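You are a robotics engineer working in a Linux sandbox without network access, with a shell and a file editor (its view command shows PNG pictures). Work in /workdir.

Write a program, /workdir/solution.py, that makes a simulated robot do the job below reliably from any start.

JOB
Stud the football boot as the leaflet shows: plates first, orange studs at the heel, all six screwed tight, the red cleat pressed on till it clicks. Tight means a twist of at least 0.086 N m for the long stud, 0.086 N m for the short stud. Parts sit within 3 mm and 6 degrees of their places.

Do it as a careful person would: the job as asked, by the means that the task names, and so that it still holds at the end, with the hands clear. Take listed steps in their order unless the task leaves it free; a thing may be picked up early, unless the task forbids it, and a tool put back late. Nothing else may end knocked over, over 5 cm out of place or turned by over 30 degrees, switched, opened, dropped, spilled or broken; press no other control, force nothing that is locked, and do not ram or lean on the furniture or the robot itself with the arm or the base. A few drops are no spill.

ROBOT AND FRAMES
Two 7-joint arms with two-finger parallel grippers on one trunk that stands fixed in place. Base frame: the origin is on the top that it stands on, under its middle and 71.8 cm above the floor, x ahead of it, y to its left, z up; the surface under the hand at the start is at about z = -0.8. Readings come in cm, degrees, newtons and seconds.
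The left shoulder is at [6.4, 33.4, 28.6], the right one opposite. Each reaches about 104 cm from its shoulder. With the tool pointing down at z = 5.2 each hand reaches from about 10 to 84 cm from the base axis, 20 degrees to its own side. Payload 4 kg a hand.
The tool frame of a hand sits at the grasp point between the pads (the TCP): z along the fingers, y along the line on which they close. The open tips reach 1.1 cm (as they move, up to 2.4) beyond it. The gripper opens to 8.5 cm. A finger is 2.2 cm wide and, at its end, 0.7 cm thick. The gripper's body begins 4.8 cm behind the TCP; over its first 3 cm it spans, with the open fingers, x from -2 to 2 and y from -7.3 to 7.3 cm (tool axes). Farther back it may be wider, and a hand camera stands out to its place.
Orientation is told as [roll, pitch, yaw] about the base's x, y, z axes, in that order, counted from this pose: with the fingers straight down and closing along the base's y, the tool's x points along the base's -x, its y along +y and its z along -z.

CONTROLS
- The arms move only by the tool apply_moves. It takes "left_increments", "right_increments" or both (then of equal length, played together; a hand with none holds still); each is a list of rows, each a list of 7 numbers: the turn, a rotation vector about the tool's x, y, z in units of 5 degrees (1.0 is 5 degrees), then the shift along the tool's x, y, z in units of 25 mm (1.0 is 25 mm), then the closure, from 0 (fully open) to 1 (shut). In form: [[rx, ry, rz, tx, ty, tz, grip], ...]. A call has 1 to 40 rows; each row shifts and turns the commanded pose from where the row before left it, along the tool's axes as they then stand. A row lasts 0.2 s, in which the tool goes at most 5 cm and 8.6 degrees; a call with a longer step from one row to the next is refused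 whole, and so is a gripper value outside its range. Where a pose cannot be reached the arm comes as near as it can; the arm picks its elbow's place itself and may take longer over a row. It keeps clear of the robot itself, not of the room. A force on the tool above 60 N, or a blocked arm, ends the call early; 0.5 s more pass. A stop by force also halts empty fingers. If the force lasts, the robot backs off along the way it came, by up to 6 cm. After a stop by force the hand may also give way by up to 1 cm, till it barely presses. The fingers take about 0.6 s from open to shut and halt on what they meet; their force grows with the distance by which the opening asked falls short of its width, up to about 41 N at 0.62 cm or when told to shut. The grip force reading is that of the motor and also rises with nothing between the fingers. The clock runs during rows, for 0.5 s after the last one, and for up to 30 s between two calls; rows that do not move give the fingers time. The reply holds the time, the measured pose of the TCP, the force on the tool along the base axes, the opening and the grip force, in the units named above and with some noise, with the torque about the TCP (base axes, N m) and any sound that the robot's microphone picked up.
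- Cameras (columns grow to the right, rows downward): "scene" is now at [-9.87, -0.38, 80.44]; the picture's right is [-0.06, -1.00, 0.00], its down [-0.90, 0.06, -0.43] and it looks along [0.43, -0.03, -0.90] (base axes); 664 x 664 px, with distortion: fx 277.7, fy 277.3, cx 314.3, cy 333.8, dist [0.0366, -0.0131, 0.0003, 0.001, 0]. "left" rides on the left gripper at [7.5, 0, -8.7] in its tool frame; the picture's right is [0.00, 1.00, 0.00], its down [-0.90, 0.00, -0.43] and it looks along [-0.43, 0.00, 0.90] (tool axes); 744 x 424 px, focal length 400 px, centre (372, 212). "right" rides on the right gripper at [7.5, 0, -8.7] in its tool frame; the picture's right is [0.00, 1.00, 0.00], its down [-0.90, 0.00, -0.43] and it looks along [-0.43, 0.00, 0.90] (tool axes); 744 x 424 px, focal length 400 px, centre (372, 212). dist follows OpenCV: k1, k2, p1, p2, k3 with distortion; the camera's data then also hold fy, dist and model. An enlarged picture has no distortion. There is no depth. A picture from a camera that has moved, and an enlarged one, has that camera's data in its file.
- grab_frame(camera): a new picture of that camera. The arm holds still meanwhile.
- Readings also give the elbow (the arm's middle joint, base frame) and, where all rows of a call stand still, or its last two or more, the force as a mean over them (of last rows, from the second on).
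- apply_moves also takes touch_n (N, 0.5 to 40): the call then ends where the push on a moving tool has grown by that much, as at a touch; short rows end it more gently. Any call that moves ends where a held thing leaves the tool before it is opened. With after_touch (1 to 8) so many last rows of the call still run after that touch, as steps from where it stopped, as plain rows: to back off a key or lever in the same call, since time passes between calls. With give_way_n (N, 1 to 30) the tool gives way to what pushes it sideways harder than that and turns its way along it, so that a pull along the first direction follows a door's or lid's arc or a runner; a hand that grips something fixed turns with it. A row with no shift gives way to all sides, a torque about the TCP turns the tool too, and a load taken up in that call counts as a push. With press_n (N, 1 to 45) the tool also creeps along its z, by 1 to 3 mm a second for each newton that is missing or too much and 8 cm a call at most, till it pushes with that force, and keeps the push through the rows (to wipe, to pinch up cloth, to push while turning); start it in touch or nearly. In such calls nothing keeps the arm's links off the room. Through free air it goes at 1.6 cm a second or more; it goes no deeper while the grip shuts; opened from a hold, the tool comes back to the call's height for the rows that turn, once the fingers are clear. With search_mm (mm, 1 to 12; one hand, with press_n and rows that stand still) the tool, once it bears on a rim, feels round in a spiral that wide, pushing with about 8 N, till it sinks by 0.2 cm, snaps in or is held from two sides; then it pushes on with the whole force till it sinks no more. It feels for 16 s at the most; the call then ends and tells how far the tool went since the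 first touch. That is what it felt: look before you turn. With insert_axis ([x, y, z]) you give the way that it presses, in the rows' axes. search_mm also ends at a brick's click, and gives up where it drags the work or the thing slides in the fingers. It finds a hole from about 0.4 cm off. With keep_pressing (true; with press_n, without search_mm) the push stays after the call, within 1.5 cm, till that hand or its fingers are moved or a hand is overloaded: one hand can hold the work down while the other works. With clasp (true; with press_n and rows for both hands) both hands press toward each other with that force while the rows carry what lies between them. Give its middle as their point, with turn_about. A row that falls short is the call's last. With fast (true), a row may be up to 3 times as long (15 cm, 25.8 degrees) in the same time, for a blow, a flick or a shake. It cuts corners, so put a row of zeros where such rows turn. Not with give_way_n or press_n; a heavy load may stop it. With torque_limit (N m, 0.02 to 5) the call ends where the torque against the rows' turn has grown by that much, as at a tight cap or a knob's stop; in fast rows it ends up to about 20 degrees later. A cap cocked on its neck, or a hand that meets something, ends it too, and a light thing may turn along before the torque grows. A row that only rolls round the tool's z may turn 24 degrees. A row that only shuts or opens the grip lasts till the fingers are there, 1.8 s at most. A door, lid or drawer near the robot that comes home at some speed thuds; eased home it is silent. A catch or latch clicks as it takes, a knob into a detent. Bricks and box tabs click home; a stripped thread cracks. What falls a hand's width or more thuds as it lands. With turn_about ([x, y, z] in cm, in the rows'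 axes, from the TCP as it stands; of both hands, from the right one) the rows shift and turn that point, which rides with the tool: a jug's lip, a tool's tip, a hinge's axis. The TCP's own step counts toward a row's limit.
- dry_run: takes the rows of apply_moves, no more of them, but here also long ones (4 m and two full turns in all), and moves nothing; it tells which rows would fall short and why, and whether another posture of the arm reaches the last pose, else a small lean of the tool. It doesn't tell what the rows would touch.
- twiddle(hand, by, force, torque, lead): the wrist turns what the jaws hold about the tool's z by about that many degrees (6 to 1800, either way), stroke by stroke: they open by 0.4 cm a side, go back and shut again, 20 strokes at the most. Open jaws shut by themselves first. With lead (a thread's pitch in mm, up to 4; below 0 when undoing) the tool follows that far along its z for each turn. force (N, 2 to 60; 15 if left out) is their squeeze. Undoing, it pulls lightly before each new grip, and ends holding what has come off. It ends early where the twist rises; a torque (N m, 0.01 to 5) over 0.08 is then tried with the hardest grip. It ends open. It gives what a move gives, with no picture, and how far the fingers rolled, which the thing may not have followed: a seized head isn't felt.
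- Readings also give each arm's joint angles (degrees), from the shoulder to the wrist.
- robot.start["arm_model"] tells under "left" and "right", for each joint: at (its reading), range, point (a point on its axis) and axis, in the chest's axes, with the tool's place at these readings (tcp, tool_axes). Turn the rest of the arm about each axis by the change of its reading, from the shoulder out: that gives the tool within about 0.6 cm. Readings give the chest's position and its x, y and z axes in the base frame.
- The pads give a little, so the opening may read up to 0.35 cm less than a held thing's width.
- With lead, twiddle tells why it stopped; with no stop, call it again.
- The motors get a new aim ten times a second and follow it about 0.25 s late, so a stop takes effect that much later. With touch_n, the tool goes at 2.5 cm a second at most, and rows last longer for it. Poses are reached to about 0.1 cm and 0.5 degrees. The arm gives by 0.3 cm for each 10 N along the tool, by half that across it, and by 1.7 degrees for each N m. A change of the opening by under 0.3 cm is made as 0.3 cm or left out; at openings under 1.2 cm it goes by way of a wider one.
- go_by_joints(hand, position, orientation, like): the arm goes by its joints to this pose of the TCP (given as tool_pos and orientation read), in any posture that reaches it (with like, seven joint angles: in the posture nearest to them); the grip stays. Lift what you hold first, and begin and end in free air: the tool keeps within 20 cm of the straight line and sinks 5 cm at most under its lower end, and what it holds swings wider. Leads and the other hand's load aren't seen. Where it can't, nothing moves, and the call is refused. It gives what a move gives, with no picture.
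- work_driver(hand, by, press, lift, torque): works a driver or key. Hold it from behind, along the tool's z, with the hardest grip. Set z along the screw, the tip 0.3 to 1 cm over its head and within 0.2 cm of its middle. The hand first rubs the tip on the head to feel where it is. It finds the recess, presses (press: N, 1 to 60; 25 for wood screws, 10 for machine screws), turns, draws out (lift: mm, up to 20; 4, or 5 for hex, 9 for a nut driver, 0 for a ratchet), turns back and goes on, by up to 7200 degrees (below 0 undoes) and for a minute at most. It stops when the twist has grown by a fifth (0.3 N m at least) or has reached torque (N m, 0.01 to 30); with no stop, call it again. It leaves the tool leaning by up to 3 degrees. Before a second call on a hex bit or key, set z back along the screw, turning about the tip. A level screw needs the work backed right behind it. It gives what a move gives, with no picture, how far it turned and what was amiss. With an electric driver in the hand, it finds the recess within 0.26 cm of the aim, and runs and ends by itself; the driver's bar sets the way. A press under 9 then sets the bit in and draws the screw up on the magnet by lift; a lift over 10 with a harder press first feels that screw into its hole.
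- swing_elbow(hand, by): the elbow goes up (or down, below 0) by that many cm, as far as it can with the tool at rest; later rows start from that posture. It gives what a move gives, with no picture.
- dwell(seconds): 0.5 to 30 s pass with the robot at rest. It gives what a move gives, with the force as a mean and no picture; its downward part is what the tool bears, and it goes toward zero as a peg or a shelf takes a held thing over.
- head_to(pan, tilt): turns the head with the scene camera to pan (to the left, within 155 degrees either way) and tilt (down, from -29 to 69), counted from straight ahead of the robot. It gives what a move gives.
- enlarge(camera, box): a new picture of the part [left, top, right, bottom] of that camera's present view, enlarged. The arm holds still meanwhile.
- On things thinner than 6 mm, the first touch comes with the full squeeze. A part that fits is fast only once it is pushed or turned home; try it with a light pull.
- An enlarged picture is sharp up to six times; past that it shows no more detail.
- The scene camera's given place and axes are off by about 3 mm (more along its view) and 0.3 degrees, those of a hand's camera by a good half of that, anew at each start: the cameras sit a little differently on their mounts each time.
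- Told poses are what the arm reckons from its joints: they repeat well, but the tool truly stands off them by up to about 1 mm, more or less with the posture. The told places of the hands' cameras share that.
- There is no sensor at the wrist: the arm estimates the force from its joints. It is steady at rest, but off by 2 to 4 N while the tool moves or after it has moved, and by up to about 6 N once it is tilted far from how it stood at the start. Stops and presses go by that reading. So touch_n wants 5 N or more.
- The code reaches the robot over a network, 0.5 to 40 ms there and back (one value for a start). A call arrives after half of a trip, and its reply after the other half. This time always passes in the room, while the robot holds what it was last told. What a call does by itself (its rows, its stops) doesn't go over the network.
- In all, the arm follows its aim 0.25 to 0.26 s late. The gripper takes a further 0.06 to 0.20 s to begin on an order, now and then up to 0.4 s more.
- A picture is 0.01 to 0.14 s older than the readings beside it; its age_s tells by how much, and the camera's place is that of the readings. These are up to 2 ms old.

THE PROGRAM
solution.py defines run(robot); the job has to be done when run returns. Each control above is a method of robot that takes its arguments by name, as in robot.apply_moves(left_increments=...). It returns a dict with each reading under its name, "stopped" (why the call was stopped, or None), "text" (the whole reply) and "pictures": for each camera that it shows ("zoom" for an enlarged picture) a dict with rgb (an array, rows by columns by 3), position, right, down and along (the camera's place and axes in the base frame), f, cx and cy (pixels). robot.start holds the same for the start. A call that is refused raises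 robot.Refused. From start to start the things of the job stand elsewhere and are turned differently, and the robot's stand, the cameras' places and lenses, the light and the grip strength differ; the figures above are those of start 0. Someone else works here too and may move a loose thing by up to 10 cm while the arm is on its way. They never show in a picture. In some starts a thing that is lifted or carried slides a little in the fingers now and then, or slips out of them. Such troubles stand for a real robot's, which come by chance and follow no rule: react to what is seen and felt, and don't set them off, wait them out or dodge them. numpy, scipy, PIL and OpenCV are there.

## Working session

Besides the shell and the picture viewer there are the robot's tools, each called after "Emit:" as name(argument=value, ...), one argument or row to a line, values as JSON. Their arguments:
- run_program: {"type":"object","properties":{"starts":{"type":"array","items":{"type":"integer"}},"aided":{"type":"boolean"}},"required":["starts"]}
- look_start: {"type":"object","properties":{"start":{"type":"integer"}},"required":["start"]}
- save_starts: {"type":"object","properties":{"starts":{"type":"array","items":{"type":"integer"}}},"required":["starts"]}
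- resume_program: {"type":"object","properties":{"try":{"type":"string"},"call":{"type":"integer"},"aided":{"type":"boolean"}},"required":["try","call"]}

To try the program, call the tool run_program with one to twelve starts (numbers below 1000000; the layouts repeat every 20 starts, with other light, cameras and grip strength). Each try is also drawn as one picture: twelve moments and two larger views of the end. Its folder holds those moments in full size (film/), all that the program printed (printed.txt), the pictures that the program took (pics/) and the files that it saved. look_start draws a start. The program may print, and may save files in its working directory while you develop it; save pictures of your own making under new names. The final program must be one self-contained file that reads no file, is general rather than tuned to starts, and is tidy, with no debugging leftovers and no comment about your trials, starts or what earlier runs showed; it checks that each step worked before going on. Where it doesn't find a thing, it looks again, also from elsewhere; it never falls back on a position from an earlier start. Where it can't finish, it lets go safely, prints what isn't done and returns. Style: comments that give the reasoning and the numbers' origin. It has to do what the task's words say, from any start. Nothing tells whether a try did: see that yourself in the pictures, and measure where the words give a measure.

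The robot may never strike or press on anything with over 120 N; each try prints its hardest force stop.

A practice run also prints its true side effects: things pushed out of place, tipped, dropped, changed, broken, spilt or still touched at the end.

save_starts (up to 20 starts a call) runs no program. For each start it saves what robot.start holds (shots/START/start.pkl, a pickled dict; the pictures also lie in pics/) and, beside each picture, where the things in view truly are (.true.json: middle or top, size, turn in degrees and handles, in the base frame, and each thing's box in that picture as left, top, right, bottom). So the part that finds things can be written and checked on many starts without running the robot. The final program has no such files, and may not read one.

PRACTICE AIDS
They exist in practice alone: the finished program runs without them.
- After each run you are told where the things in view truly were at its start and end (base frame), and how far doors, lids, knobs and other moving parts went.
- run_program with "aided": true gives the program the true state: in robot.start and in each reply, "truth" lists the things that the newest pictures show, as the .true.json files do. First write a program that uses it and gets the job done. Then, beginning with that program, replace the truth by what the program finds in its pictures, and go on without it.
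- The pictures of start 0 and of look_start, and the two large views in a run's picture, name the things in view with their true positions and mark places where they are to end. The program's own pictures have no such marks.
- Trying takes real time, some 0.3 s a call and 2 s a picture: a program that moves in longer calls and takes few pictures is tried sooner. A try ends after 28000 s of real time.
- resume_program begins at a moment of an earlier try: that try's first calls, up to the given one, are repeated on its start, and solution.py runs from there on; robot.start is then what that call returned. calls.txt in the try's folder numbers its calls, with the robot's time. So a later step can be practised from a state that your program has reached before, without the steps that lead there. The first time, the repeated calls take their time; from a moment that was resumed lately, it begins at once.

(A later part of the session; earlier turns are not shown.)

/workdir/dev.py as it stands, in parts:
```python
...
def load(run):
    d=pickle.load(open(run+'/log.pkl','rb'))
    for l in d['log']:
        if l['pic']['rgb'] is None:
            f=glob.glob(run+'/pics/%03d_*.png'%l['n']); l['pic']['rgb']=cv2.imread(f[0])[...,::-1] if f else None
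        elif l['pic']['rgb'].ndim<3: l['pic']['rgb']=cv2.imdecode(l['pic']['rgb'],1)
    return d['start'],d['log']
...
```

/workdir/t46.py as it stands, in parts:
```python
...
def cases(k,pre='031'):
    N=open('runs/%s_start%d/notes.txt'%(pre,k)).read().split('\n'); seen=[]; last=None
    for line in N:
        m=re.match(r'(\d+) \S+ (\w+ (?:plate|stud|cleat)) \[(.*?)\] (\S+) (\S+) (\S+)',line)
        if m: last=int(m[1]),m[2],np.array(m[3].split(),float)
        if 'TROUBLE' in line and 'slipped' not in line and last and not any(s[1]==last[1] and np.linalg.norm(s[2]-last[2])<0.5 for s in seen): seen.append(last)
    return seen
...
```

```bash
cd /workdir && sed -n 1,130p solution.py
```

```text
"""Stud a football boot in the leaflet's order: three plates, the centre cleat, two long and four short studs.

The holes have about a millimetre of play, less than the cameras are off. So each hand first feels the
sole's height and calibrates its camera on the boot's posts. Then, for each part:

1. the head finds it by colour, and a hand's camera measures it from two sides by fitting its edges;
2. a grasp is planned that keeps the hand clear of everything; a part that lies is stood up first;
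3. over the boot, one picture shows both the part in the fingers and the posts, and it is lowered by feel;
4. a stud is screwed down till its collar forces the jaws apart, the cleat pressed till its click is heard;
5. a picture and a touch from above confirm that it is seated.

A step that fails raises Trouble and is begun again with a fresh look, which also covers parts that
were moved or dropped. Units are cm, degrees and newtons; poses are in the robot's base frame.
"""

import collections
import contextlib
import functools
import itertools
import re

import cv2
import numpy as np
from scipy.optimize import least_squares
from scipy.spatial import ConvexHull
from scipy.spatial.transform import Rotation

UP = np.array([0.0, 0.0, 1.0])
FINGERS_DOWN = np.diag([-1.0, 1.0, -1.0])


class Trouble(Exception):
    """A step did not work; the message says which."""


# ---------------------------------------------------------------- geometry

def unit(v):
    v = np.asarray(v, float)
    return v / np.linalg.norm(v, axis=-1, keepdims=True)


def turn(axis, degrees):
    return Rotation.from_rotvec(unit(axis) * np.radians(degrees)).as_matrix()


def turn_by(vector):
    """Rotation matrix of a rotation vector in degrees."""
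    return cv2.Rodrigues(np.radians(np.asarray(vector, float)))[0]


def turn_between(a, b):
    """Rotation vector (degrees, in a's axes) that takes the axes a to the axes b."""
    return np.degrees(Rotation.from_matrix(a.T @ b).as_rotvec())


def level(heading):
    return np.array([np.cos(np.radians(heading)), np.sin(np.radians(heading)), 0.0])


def heading_of(v):
    return float(np.degrees(np.arctan2(v[1], v[0])))


def wrap(angle, period=360.0):
    return (angle + period / 2) % period - period / 2


def down(yaw):
    """Tool axes with the fingers straight down; the camera looks toward heading yaw."""
    return turn(UP, yaw) @ FINGERS_DOWN


def leaning(lean):
    """Tool axes leant about the closing line; above 0 the camera goes up."""
    return turn([0, 1, 0], lean) @ FINGERS_DOWN


def at_height(p, z):
    return np.array([p[0], p[1], z])


OVER_BOOT = 22.0    # at this TCP height the fingers, and a part in them, clear the studded sole


def above(p, z, way):
    """The point at height z on the way up from p, which runs along `way` till it is over the boot."""
    return at_height(p + max(min(z, OVER_BOOT) - p[2], 0) * way, z)


# ---------------------------------------------------------------- the arms

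class Chain:
    """Kinematics of one arm, from robot.start["arm_model"]."""

    def __init__(self, model, chest):
        self.zero = np.array(model["at"], float)
        self.low, self.high = np.array(model["range"], float).T
        self.points = np.array(model["point"], float) + chest
        self.axes = unit(model["axis"])
        self.tcp = np.array(model["tcp"], float) + chest
        self.tool = np.array(model["tool_axes"], float).T

    def forward(self, q):
        """TCP, tool axes, and each joint's point and axis at the angles q."""
        R, t = np.eye(3), np.zeros(3)
        points, axes = np.empty((7, 3)), np.empty((7, 3))
        for i in range(7):
            points[i], axes[i] = R @ self.points[i] + t, R @ self.axes[i]
            step = turn_by(axes[i] * (q[i] - self.zero[i]))
            R, t = step @ R, step @ (t - points[i]) + points[i]
        return R @ self.tcp + t, R @ self.tool, points, axes

    def solve(self, p, R, seed, swivel=0.0):
        """Angles that reach the pose with the third joint at swivel, or None.

        With the third joint at 0 the elbow stands straight above the line from
        shoulder to wrist, well clear of the head's pole and of the table.
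        """
        q = np.array(seed, float)
        q[2] = swivel
        free = [0, 1, 3, 4, 5, 6]
        for _ in range(60):
            tcp, tool, points, axes = self.forward(q)
            miss = np.r_[(p - tcp) / 30, cv2.Rodrigues(R @ tool.T)[0].ravel()]
            if np.abs(miss).max() < 1e-3:
                return wrap(q if q[5] > 0 else q * [1, 1, 1, 1, 1, -1, 1] + [0, 0, 0, 0, 180, 0, 180])
            J = np.vstack([np.cross(axes, tcp - points).T / 30, axes.T])[:, free]
            step = np.degrees(np.linalg.solve(J.T @ J + 1e-4 * np.eye(6), J.T @ miss))
            q[free] += step * min(1.0, 25 / np.abs(step).max())
```

```bash
cd /workdir && n=$(grep -n "fetching a part" solution.py | cut -d: -f1); sed -n "$n,\$p" solution.py
```

```text
    # ------------------------------------------------------------ fetching a part

    def viewpoints(self, hand, spot):
        """Two poses, best at right angles, from which the hand's camera sees a spot; or none.

        Glare can hide a part from one side, so the sides from which it was sought in vain come last.
        """
        obstacles, poses = self.scene.obstacles(), {}
        for yaw in range(0, 360, 20):
            p, R = looking_at(spot, yaw, CRUISE)
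            eye = p + R @ CAMERA
            if obstacles.in_sight(spot, eye) and min(obstacles.room(p, R, WIDE_OPEN)) > 4:
                q = hand.chain.posture(p, R)
                if q is not None and min(arm.reach(p) for arm in self.hands) > 19:
                    tried = sum(np.linalg.norm(at - spot) < 2 and np.linalg.norm(by - eye) < 10 for at, by in self.vain)
                    poses[yaw] = p, R, strain(hand, q) + 3 * tried
        pair = min(((a, b) for a, b in itertools.combinations(poses, 2) if abs(wrap(a - b)) >= 40), default=(),
                   key=lambda ab: abs(abs(wrap(ab[0] - ab[1])) - 90) / 40 + poses[ab[0]][2] + poses[ab[1]][2])
        return [poses[yaw][:2] for yaw in pair]

    def measure(self, kind, spot):
        """Look at a spot from two sides. Gives the part there, or None, and the views."""
        for hand in nearer_first(self.hands, spot):
            views = []
            for pose in self.viewpoints(hand, spot):
                self.go(hand, *pose)
                if hand.opening < WIDE_OPEN:
                    hand.set_jaws(WIDE_OPEN)
                views.append(hand.look(spot, 5 + 2 * kind.radius))
            if views:
                return (measure_plate if isinstance(kind, Plate) else measure_round)(views, kind, spot), views
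        return None, []

    def spots_to_try(self, kind):
        """Spots where the head saw the kind's colour; then those seen by a hand, from all round the boot."""
        scene = self.scene
        yield from scene.likely_spots(kind)[:4]
        for offset in ([12, 0, 0], [0, -22, 0], [0, 22, 0], [-12, 0, 0], [0, -44, 0], [0, 44, 0]):
            at = at_height(scene.boot, scene.table) + offset
            hand = nearer_first(self.hands, at)[0]
            self.go(hand, *looking_at(at, hand.easy_yaw(at), CRUISE))
            hand.set_jaws(WIDE_OPEN)
            scene.spot_parts(hand.look())
            yield from scene.likely_spots(kind)[:3]

    def examine(self, kind, spot):
        """Measure what is at a spot and note it in the scene. Gives the part there, or None, and the views."""
        scene = self.scene
        part, views = self.measure(kind, spot)
        # The edge of the boot's black stand can pass for the black plate.
        if part is None or distance(scene.obstacles().large, [part.middle])[0] < 0.4:
            self.vain += [(spot, view.eye) for view in views]
            scene.false.append((kind, spot))
            scene.loose = [item for item in scene.loose if item[1] is not spot]
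            return None, views
        part = scene.grounded(part)
        scene.single_out(spot, part)
        return part, views

    def find_part(self, kind):
        self.survey()
        for spot in self.spots_to_try(kind):
            part, views = self.examine(kind, spot)
            if part:
                return part, views
        self.scene.false = [item for item in self.scene.false if item[0] is not kind]
        raise Trouble(f"no loose {kind.name} is to be seen")

    def tool_over(self, hand, site, grasp):
        """The tool's axes for putting a part on its site."""
        heading = self.scene.boot[3]
        if isinstance(site.kind, Plate):
            heading += 180 * (grasp.frame[:, 0] @ level(heading) < 0)
        else:
            # Closing along the boot keeps the fingers off the plate's rib.
            heading = hand.easy_yaw(self.scene.on_boot(site.at), heading + 90)
        return turn(UP, heading) @ grasp.hold.R

    def pick(self, grasp, views):
        """Close on the part and lift it. Gives the part in the tool's frame."""
        hand, part, kind = grasp.hand, grasp.part, grasp.part.kind
        self.park(but=hand)
        hand.set_jaws(grasp.opening)
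        self.go(hand, grasp.p + 4 * grasp.way, grasp.R, grasp.way)
        # A last look from near: someone may have moved the part meanwhile.
        lean = FIXED if part.tilt < 0.01 else 2
        near = hand.look(part.middle, 4 + 2 * kind.radius)
        now, share = fit_part(views + [near], part, [0.2, 0.2, 0.2, lean, lean, 5], [0.2, 0.12, 0.07, 0.07])
        if share < 0.13 or colour_share(near, now) < 0.3:
            raise Trouble(f"the {kind.name} is no longer where it was")
        now = self.scene.grounded(now).shifted((hand.sole - self.scene.boot[2]) * UP)
        p = grasp.p + now.middle - part.middle
        hand.settle(p + (kind.height + 0.3) * hand.way, grasp.R)
        # Where the fingers have been stopped short before, a shallower hold has to do.
        short = 0.45 if self.scene.setbacks(part.middle) else 0.25
        if hand.feel(hand.p[2] - p[2], step=0.15) and hand.p[2] - p[2] > short:
            raise Trouble(f"the fingers met something beside the {kind.name}")
        hand.set_jaws(0.0)
        if isinstance(kind, Lump):
            grasp.width = max(hand.gap, 1.0)
        if not hand.holds(grasp.width):
            hand.set_jaws(grasp.opening)
            raise Trouble(f"the fingers missed the {kind.name}")
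        # The closing jaws have squared the part up and centred it between them.
        held = Part(kind, grasp.hold.R.T, hand.R.T @ (now.t - hand.p) * [1, 0, 1])
        self.grasp = grasp
        # The parts weigh next to nothing: one that pulls back is caught on the boot.
        if hand.move(hand.aim_p + 1.5 * hand.way, step=0.25, touch_n=12):
            self.let_go(0.65)
            raise Trouble(f"the {kind.name} is stuck")
        return held

    def set_down(self):
        """Lower the held part till it touches, however it has shifted in the fingers, and let go."""
        grasp, hand = self.grasp, self.grasp.hand
        p, R, way = grasp.release
        if not hand.is_empty():
            self.go(hand, p + 1.5 * way, R, way)
        if not hand.is_empty() and hand.feel(1.6, step=0.08):
            hand.rise(0.05)
        self.let_go(1.5)
        hand.rise(3, step=1.0)

    def let_go(self, play):
        self.grasp.hand.set_jaws(self.grasp.width + play)
        self.grasp = None

    def liking(self, site, obstacles, hand, grasp):
        """Marks against a grasp that is like one that failed, or that would strain the arm over the site."""
        mark = sum(4 * (abs(other.R[:, 1] @ grasp.R[:, 1]) > 0.9) + 3 * (other.R[:, 2] @ grasp.R[:, 2] > 0.97)
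                   for other in self.failed if np.linalg.norm(other.part.middle - grasp.part.middle) < 1.5)
        if not grasp.hold.direct:
            return -mark
        p, R = self.scene.on_boot(site.at) + (TIP + 1) * UP, self.tool_over(hand, site, grasp)
        room = min(obstacles.room(p + height * UP, R, grasp.opening)[1] for height in (4, 10))
        q = obstacles.posture(hand, p, R) if room > 1.5 else None
        return -np.inf if q is None else -mark - strain(hand, q)

    def push(self, hand, p, R, way, shift):
        """Put the shut fingers down behind a part and push it along, till it meets something at the latest."""
        hand.set_jaws(0.0)
        self.go(hand, p + 1.5 * way, R, way)
        if hand.feel(1.7, step=0.08):
            hand.rise(0.05)
        hand.move(hand.aim_p + shift, step=0.25, touch_n=12)
        hand.rise(3, step=1.0)

    def make_room(self, part, planner):
        """Push away a part that cannot be got, in another way each time.

        The first time, and where no push seems possible, see from near what really lies around it.
        """
        pushes = list(itertools.islice(planner.pushes(part), self.scene.setbacks(part.middle)))
        if pushes:
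            return self.push(*pushes[-1])
        for kind, spot in list(self.scene.loose):
            if np.linalg.norm(spot - part.middle) < 7 + kind.radius:
                self.examine(kind, spot)

    def fetch(self, site):
        """Take a part for the site in a direct hold; one that has fallen over is stood up first."""
        kind, scene = site.kind, self.scene
        for _ in range(6):
            part, views = self.find_part(kind)
            obstacles = scene.obstacles()
            planner = Planner(scene, self.hands, functools.partial(self.liking, site, obstacles))
            grasp = planner.plan(part) or planner.plan(part.as_lump())
            try:
                if grasp is None or scene.setbacks(part.middle) == 3:
                    self.make_room(part, planner)
                    raise Trouble(f"the fingers cannot get at the {kind.name}")
                held = self.pick(grasp, views)
            except Trouble:
                scene.awkward.append(part.middle)
                self.failed += [grasp] if grasp else []
                raise
            if grasp.hold.direct:
                return held
            self.set_down()
        raise Trouble(f"the {kind.name} does not stay upright")

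    # ------------------------------------------------------------ putting it on

    def line_up(self, site, held):
        """Hover over the site and see in one picture how the part sits in the fingers and where the posts are.

        Gives the tool's pose that would have the part seated, the part in the tool's frame, and its colour_share.
        """
        scene, grasp, hand, kind = self.scene, self.grasp, self.grasp.hand, site.kind

        def seated():
            R = self.tool_over(hand, site, grasp)
            return scene.on_boot(site.at) - R @ held.t, R

        for _ in range(4):
            p, R = seated()
            if hand.holds(grasp.width):
                self.go(hand, p + (POST_HEIGHT - site.at[2]) * UP - HOVER * R[:, 2], R)
            if not hand.holds(grasp.width):
                raise Trouble(f"the {kind.name} has slipped in the fingers")
            view = hand.look(scene.on_boot(site.at) + 1.5 * UP, 10)
            guess = held.moved(hand.R, hand.p)
            part = fit_held(view, guess, hand.R)
            held, share = part.moved(hand.R.T, -hand.R.T @ hand.p), colour_share(view, part)
            view.paint(view.free, part.solids, 0, 0.1 * view.scale(part.t))
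            if not scene.pin_boot(view, hand.sole):
                self.find_boot(hand)
            elif np.linalg.norm(seated()[0] - p) < 0.5:
                return *seated(), held, share
        raise Trouble("the boot's posts are not to be made out")

    def put_on(self, site, held):
        """Lower the part over its posts or peg as far as it goes by itself, and let go."""
        grasp, hand, kind = self.grasp, self.grasp.hand, site.kind
        top = (PEG_HEIGHT if kind is CLEAT else POST_HEIGHT) - site.at[2]
        rest = THREAD if site.plate else BEAD if kind is CLEAT else 0
        p, R, held, share = self.line_up(site, held)

        def is_straight():
            """A stud that has met the post's rim may tip over in the fingers; its cone then hides its colour."""
            part = held.moved(hand.R, hand.p)
            view = hand.look(part.middle, 10)
            return colour_share(view, fit_held(view, part, hand.R)) > 0.55 * share

        # The hole finds the post from 1.2 mm off. Along the pads, where pictures tell least, a new try aims anew.
        nudge = (0, -0.09, 0.09)[site.tries % 3] * level(heading_of(R[:, 0]))
        site.tries += 1
        hand.settle(p + nudge + (top + 0.3) * UP, R)
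        hand.feel(0.7)
        if not (hand.p[2] - p[2] < top - 0.05 and hand.is_caught() and is_straight()):
            # Should the part have taken after all, it would lift the boot: so it is drawn back by feel.
            if not hand.feel(-1.0) and hand.holds(grasp.width):
                raise Trouble(f"the {kind.name} did not go on")
        if hand.p[2] - p[2] > rest + 0.1:
            hand.feel(hand.p[2] - p[2] - rest + 0.15)
        self.let_go(0.65)
        site.filled = True
        hand.rise(2.5, step=1.0)

    def is_on(self, hand, site, angle):
        """Look, at that angle to the boot's length, whether the part is at its site, and where the boot now is."""
        scene = self.scene
        for _ in range(2):
            at = scene.on_boot(site.at)
            self.go(hand, *looking_at(at, hand.easy_yaw(at, scene.boot[3] + angle), at[2] + 10))
            hand.set_jaws(WIDE_OPEN)
            view = hand.look(at, 14)
            whole = view.free.copy()
            view.paint(view.free, site.part.moved(*scene.pose(SOLE)).solids, 0, 0.3 * view.scale(at))
            if scene.pin_boot(view, hand.sole):
                break
            self.find_boot(hand)
        else:
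            raise Trouble("the boot is not to be made out from near")
        view.free, guess = whole, site.part.moved(*scene.pose(SOLE))
        part, share = fit_part([view], guess, [0.3, 0.3, FIXED, FIXED, FIXED, 20 if site.plate else 3],
                               [0.3, 0.2, 0.1, 0.07])
        return np.linalg.norm(part.t - guess.t) < 0.3 and share > 0.3 and colour_share(view, part) > 0.25

    def confirm(self, hand, site):
        if not any(self.is_on(hand, site, angle) for angle in (90, 30)):
            site.clear()
            raise Trouble(f"the {site.name} is not in its place")

    def top_of(self, site):
        return self.scene.on_boot(site.at) + site.kind.height * UP

    def press_home(self, hand, site):
        """Push on the cleat's top with the shut fingers; push fits take up to 45 N."""
        self.touch(hand, self.top_of(site), 0.0, above=0.8)
        for force in (25, 45, 45):
            if not any(arm.clicked for arm in self.hands):
                hand.press(force)
        hand.rise(3)
        if not any(arm.clicked for arm in self.hands):
            raise Trouble("the cleat did not click")

    def check_seat(self, hand, site):
        """Feel whether the part is right down; at worst it would stand 1 cm higher, on top of the posts."""
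        excess = self.touch(hand, self.top_of(site), 0.0, above=1.2) - self.top_of(site)[2]
        hand.rise(3)
        if excess > 0.2:
            site.fast, site.filled = False, not isinstance(site.kind, Plate)
            raise Trouble(f"the {site.name} stands {10 * excess:.1f} mm too high")

    def fit(self, site):
        hand = self.hands[0]
        if not site.filled:
            held = self.fetch(site)
            hand = self.grasp.hand
            for arm in self.hands:
                arm.clicked = False
            self.put_on(site, held)
        self.confirm(hand, site)
        if site.plate and not site.fast:
            hand.set_jaws(Spanner.LOOSE)
            post = self.scene.on_boot(site.at)
            self.go(hand, post + (TIP + 3) * UP, down(hand.easy_yaw(post)))
            Spanner(hand, self.scene, site).tighten()
            site.fast = True
            self.confirm(hand, site)
        if site.kind is CLEAT and not site.fast:
            self.press_home(hand, site)
            site.fast = True
        self.check_seat(hand, site)
        site.done = True

    def make_safe(self):
        """Put down whatever is still held: where it came from, or else on what is under it."""
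        for _ in range(3):
            if self.grasp:
                with contextlib.suppress(*self.troubles):
                    self.grasp.hand.rise(3)
                    self.set_down()
        if self.grasp:
            self.grasp.hand.feel(self.grasp.hand.p[2] - TIP - self.scene.table, step=0.08)
            self.let_go(1.5)

    # ------------------------------------------------------------ the whole job

    def persist(self, step, *arguments):
        """Try a step several times. Gives None once it has worked, else what went wrong last."""
        for _ in range(5):
            try:
                self.make_safe()
                return step(*arguments)
            except self.troubles as trouble:
                reason = str(trouble)
        return reason

    def run(self):
        sites = self.scene.sites
        unprepared = self.persist(self.prepare)
        reasons = dict.fromkeys(sites, unprepared or "its plate is missing")
        plates = {site.kind: site for site in sites if isinstance(site.kind, Plate)}
        for _, step in itertools.groupby(sites, lambda site: type(site.kind)):
            # Each step gets a second round, since taking one part away may have made room at another.
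            for site in list(step) * 2:
                if not (unprepared or site.done or site.plate and not plates[site.plate].done):
                    reasons[site] = self.persist(self.fit, site)
        unparked = self.persist(self.park)
        for site in sites:
            if not site.done:
                print(f"Not done: the {site.name} ({reasons[site]}).")
        if unparked:
            print(f"Not done: taking the hands away ({unparked}).")


def run(robot):
    Job(robot).run()
```

```bash
cd /workdir && cat > lastm.py <<'E'
import sys,glob,cv2,numpy as np,os
ims=[]
for d in sorted(glob.glob('runs/%s_*'%sys.argv[1])):
    f=max(glob.glob(d+'/pics/*.png'),key=lambda f:int(os.path.basename(f).split('_')[0]))
    i=cv2.resize(cv2.imread(f),(380,300),interpolation=cv2.INTER_AREA); cv2.putText(i,d.split('start')[1],(3,14),0,0.5,(0,255,255),1); ims.append(i)
cv2.imwrite('pics/b.png',np.vstack([np.hstack(ims[k:k+4]) for k in range(0,12,4)]))
E
python lastm.py 067; ls runs/067_start1119/pics/*.png | xargs -n1 basename | sort -n | cut -d_ -f1 | tr '\n' ' '; cat runs/067_start1119/pics/1610_zoom.json | head -c 600
```

```text
000 000 000 009 010 011 013 016 031 037 039 043 050 064 068 070 073 077 078 079 081 084 091 103 112 122 134 135 136 140 142 148 160 169 176 188 189 190 193 195 201 213 221 229 240 241 242 244 246 252 272 273 274 278 280 286 311 312 313 317 319 325 337 345 351 375 376 377 380 382 387 414 415 416 419 421 427 439 447 453 525 536 537 538 542 544 549 572 573 574 578 580 585 610 611 612 615 617 624 635 644 652 724 735 736 737 740 742 747 759 768 774 875 886 887 888 891 893 898 909 918 924 1024 1035 1036 1037 1040 1042 1047 1058 1067 1073 1281 1291 1292 1293 1296 1298 1304 1324 1325 1326 1329 1331 1336 1357 1358 1359 1362 1365 1371 1382 1390 1397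 1610 {"position": [35.99, -3.58, 33.8], "right": [-0.0007, -1.0, -0.0017], "down": [-0.9008, -0.0001, 0.4343], "along": [-0.4343, 0.0018, -0.9008], "f": 627.6, "cx": 370.4, "cy": 212.0, "age_s": 0.016}
```

View /workdir/pics/b.png

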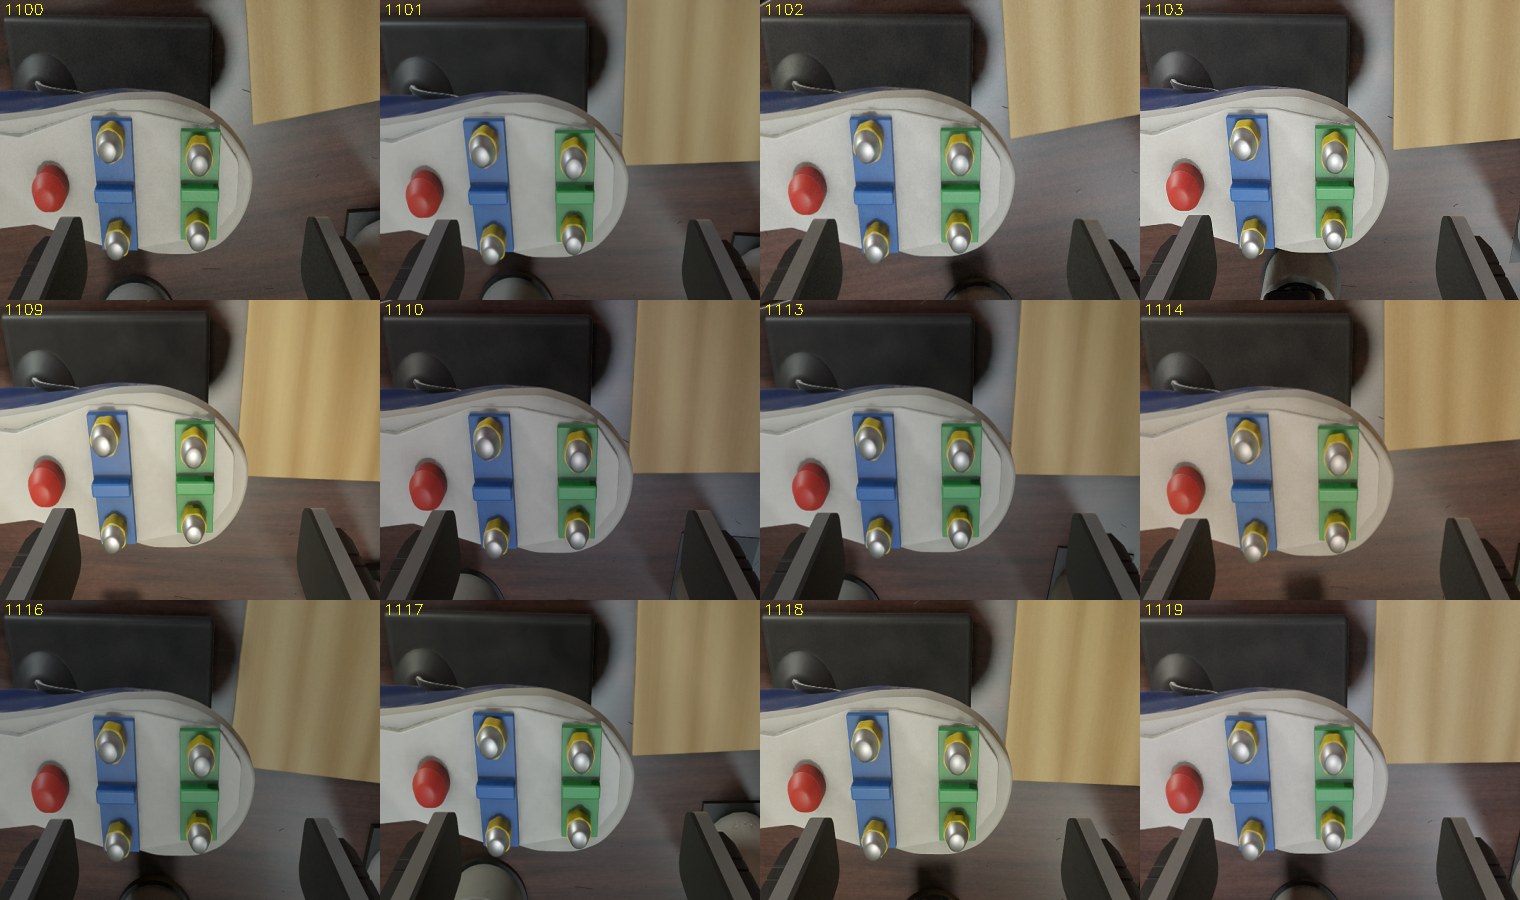

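```bash
cd /workdir && cat > seq.py <<'E'
# fetch cycles of an unaided run: groups of pictures that begin with a head survey
import sys,glob,os,json
for d in sorted(glob.glob('runs/%s_*'%sys.argv[1])):
    fs=sorted((int(os.path.basename(f).split('_')[0]),f) for f in glob.glob(d+'/pics/*.json') if 'true' not in f)
    groups=[];prev=False
    for n,f in fs:
        if n<60: continue
        head=json.load(open(f))['position'][2]>70
        if head and not prev: groups.append([])
        if not head and groups: groups[-1].append(n)
        prev=head
    print(d.split('start')[1],' '.join('%d:%d'%(g[0],len(g)) for g in groups if g))
E
python seq.py 067
```

```text
1100 79:6 137:6 191:6 242:6 304:7 424:7 544:7 696:7 846:7 1110:7
1101 83:6 140:6 195:6 246:6 307:7 434:7 556:7 708:7 858:7 1115:3 1150:7
1102 84:6 142:6 195:6 246:6 309:7 435:7 579:7 729:7 880:3 909:7 1158:3 1196:7
1103 80:6 136:6 190:6 241:6 303:7 425:4 473:7 593:7 744:7 896:7 1161:7
1109 79:6 143:8 202:6 255:6 306:6 368:7 490:7 611:7 762:7 914:7 1178:7
1110 80:6 140:6 194:6 246:6 306:7 428:7 549:7 699:7 850:7 1114:7
1113 78:6 135:6 191:6 243:6 305:7 426:7 546:7 696:7 846:7 1109:7
1114 79:6 138:6 194:6 245:6 307:7 430:7 551:7 702:7 851:7 1107:7
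1116 80:6 137:6 190:6 242:6 304:7 434:7 556:7 708:7 860:7 1115:3 1149:3 1179:7
1117 78:6 137:6 191:6 242:6 304:7 428:7 552:7 704:7 852:7 1102:7
1118 82:6 138:6 194:6 245:6 308:7 430:7 553:7 705:4 749:7 901:7 1165:7
1119 81:6 140:6 193:6 244:3 278:3 317:6 380:3 419:7 542:3 578:3 615:7 740:7 891:7 1040:7 1296:3 1329:3 1362:7
```

```bash
cd /workdir && cat > mm.py <<'E'
import sys,glob,cv2,numpy as np,os,json
rows=[]
for a in sys.argv[2:]:
    s,lo,hi=map(int,a.split(':')); d='runs/%s_start%d'%(sys.argv[1],s); ims=[]
    for n,f in sorted((int(os.path.basename(f).split('_')[0]),f) for f in glob.glob(d+'/pics/*.png')):
        if lo<=n<=hi and json.load(open(f[:-3]+'json'))['position'][2]<70:
            i=cv2.imread(f); h,w=i.shape[:2]; i=i[:,(w-h)//2:(w+h)//2] if w>h else i
            i=cv2.resize(i,(150,150),interpolation=cv2.INTER_AREA); cv2.putText(i,'%d/%d'%(s,n),(3,12),0,0.4,(0,255,255),1); ims.append(i)
    ims=ims[:10]; rows.append(np.hstack(ims+[np.zeros((150,150,3),np.uint8)]*(10-len(ims))))
cv2.imwrite('pics/b.png',np.vstack(rows))
E
python mm.py 067 1102:880:930 1102:1158:1220 1103:425:500 1109:143:215 1118:705:775 1119:244:330
```

```text
(no output)
```

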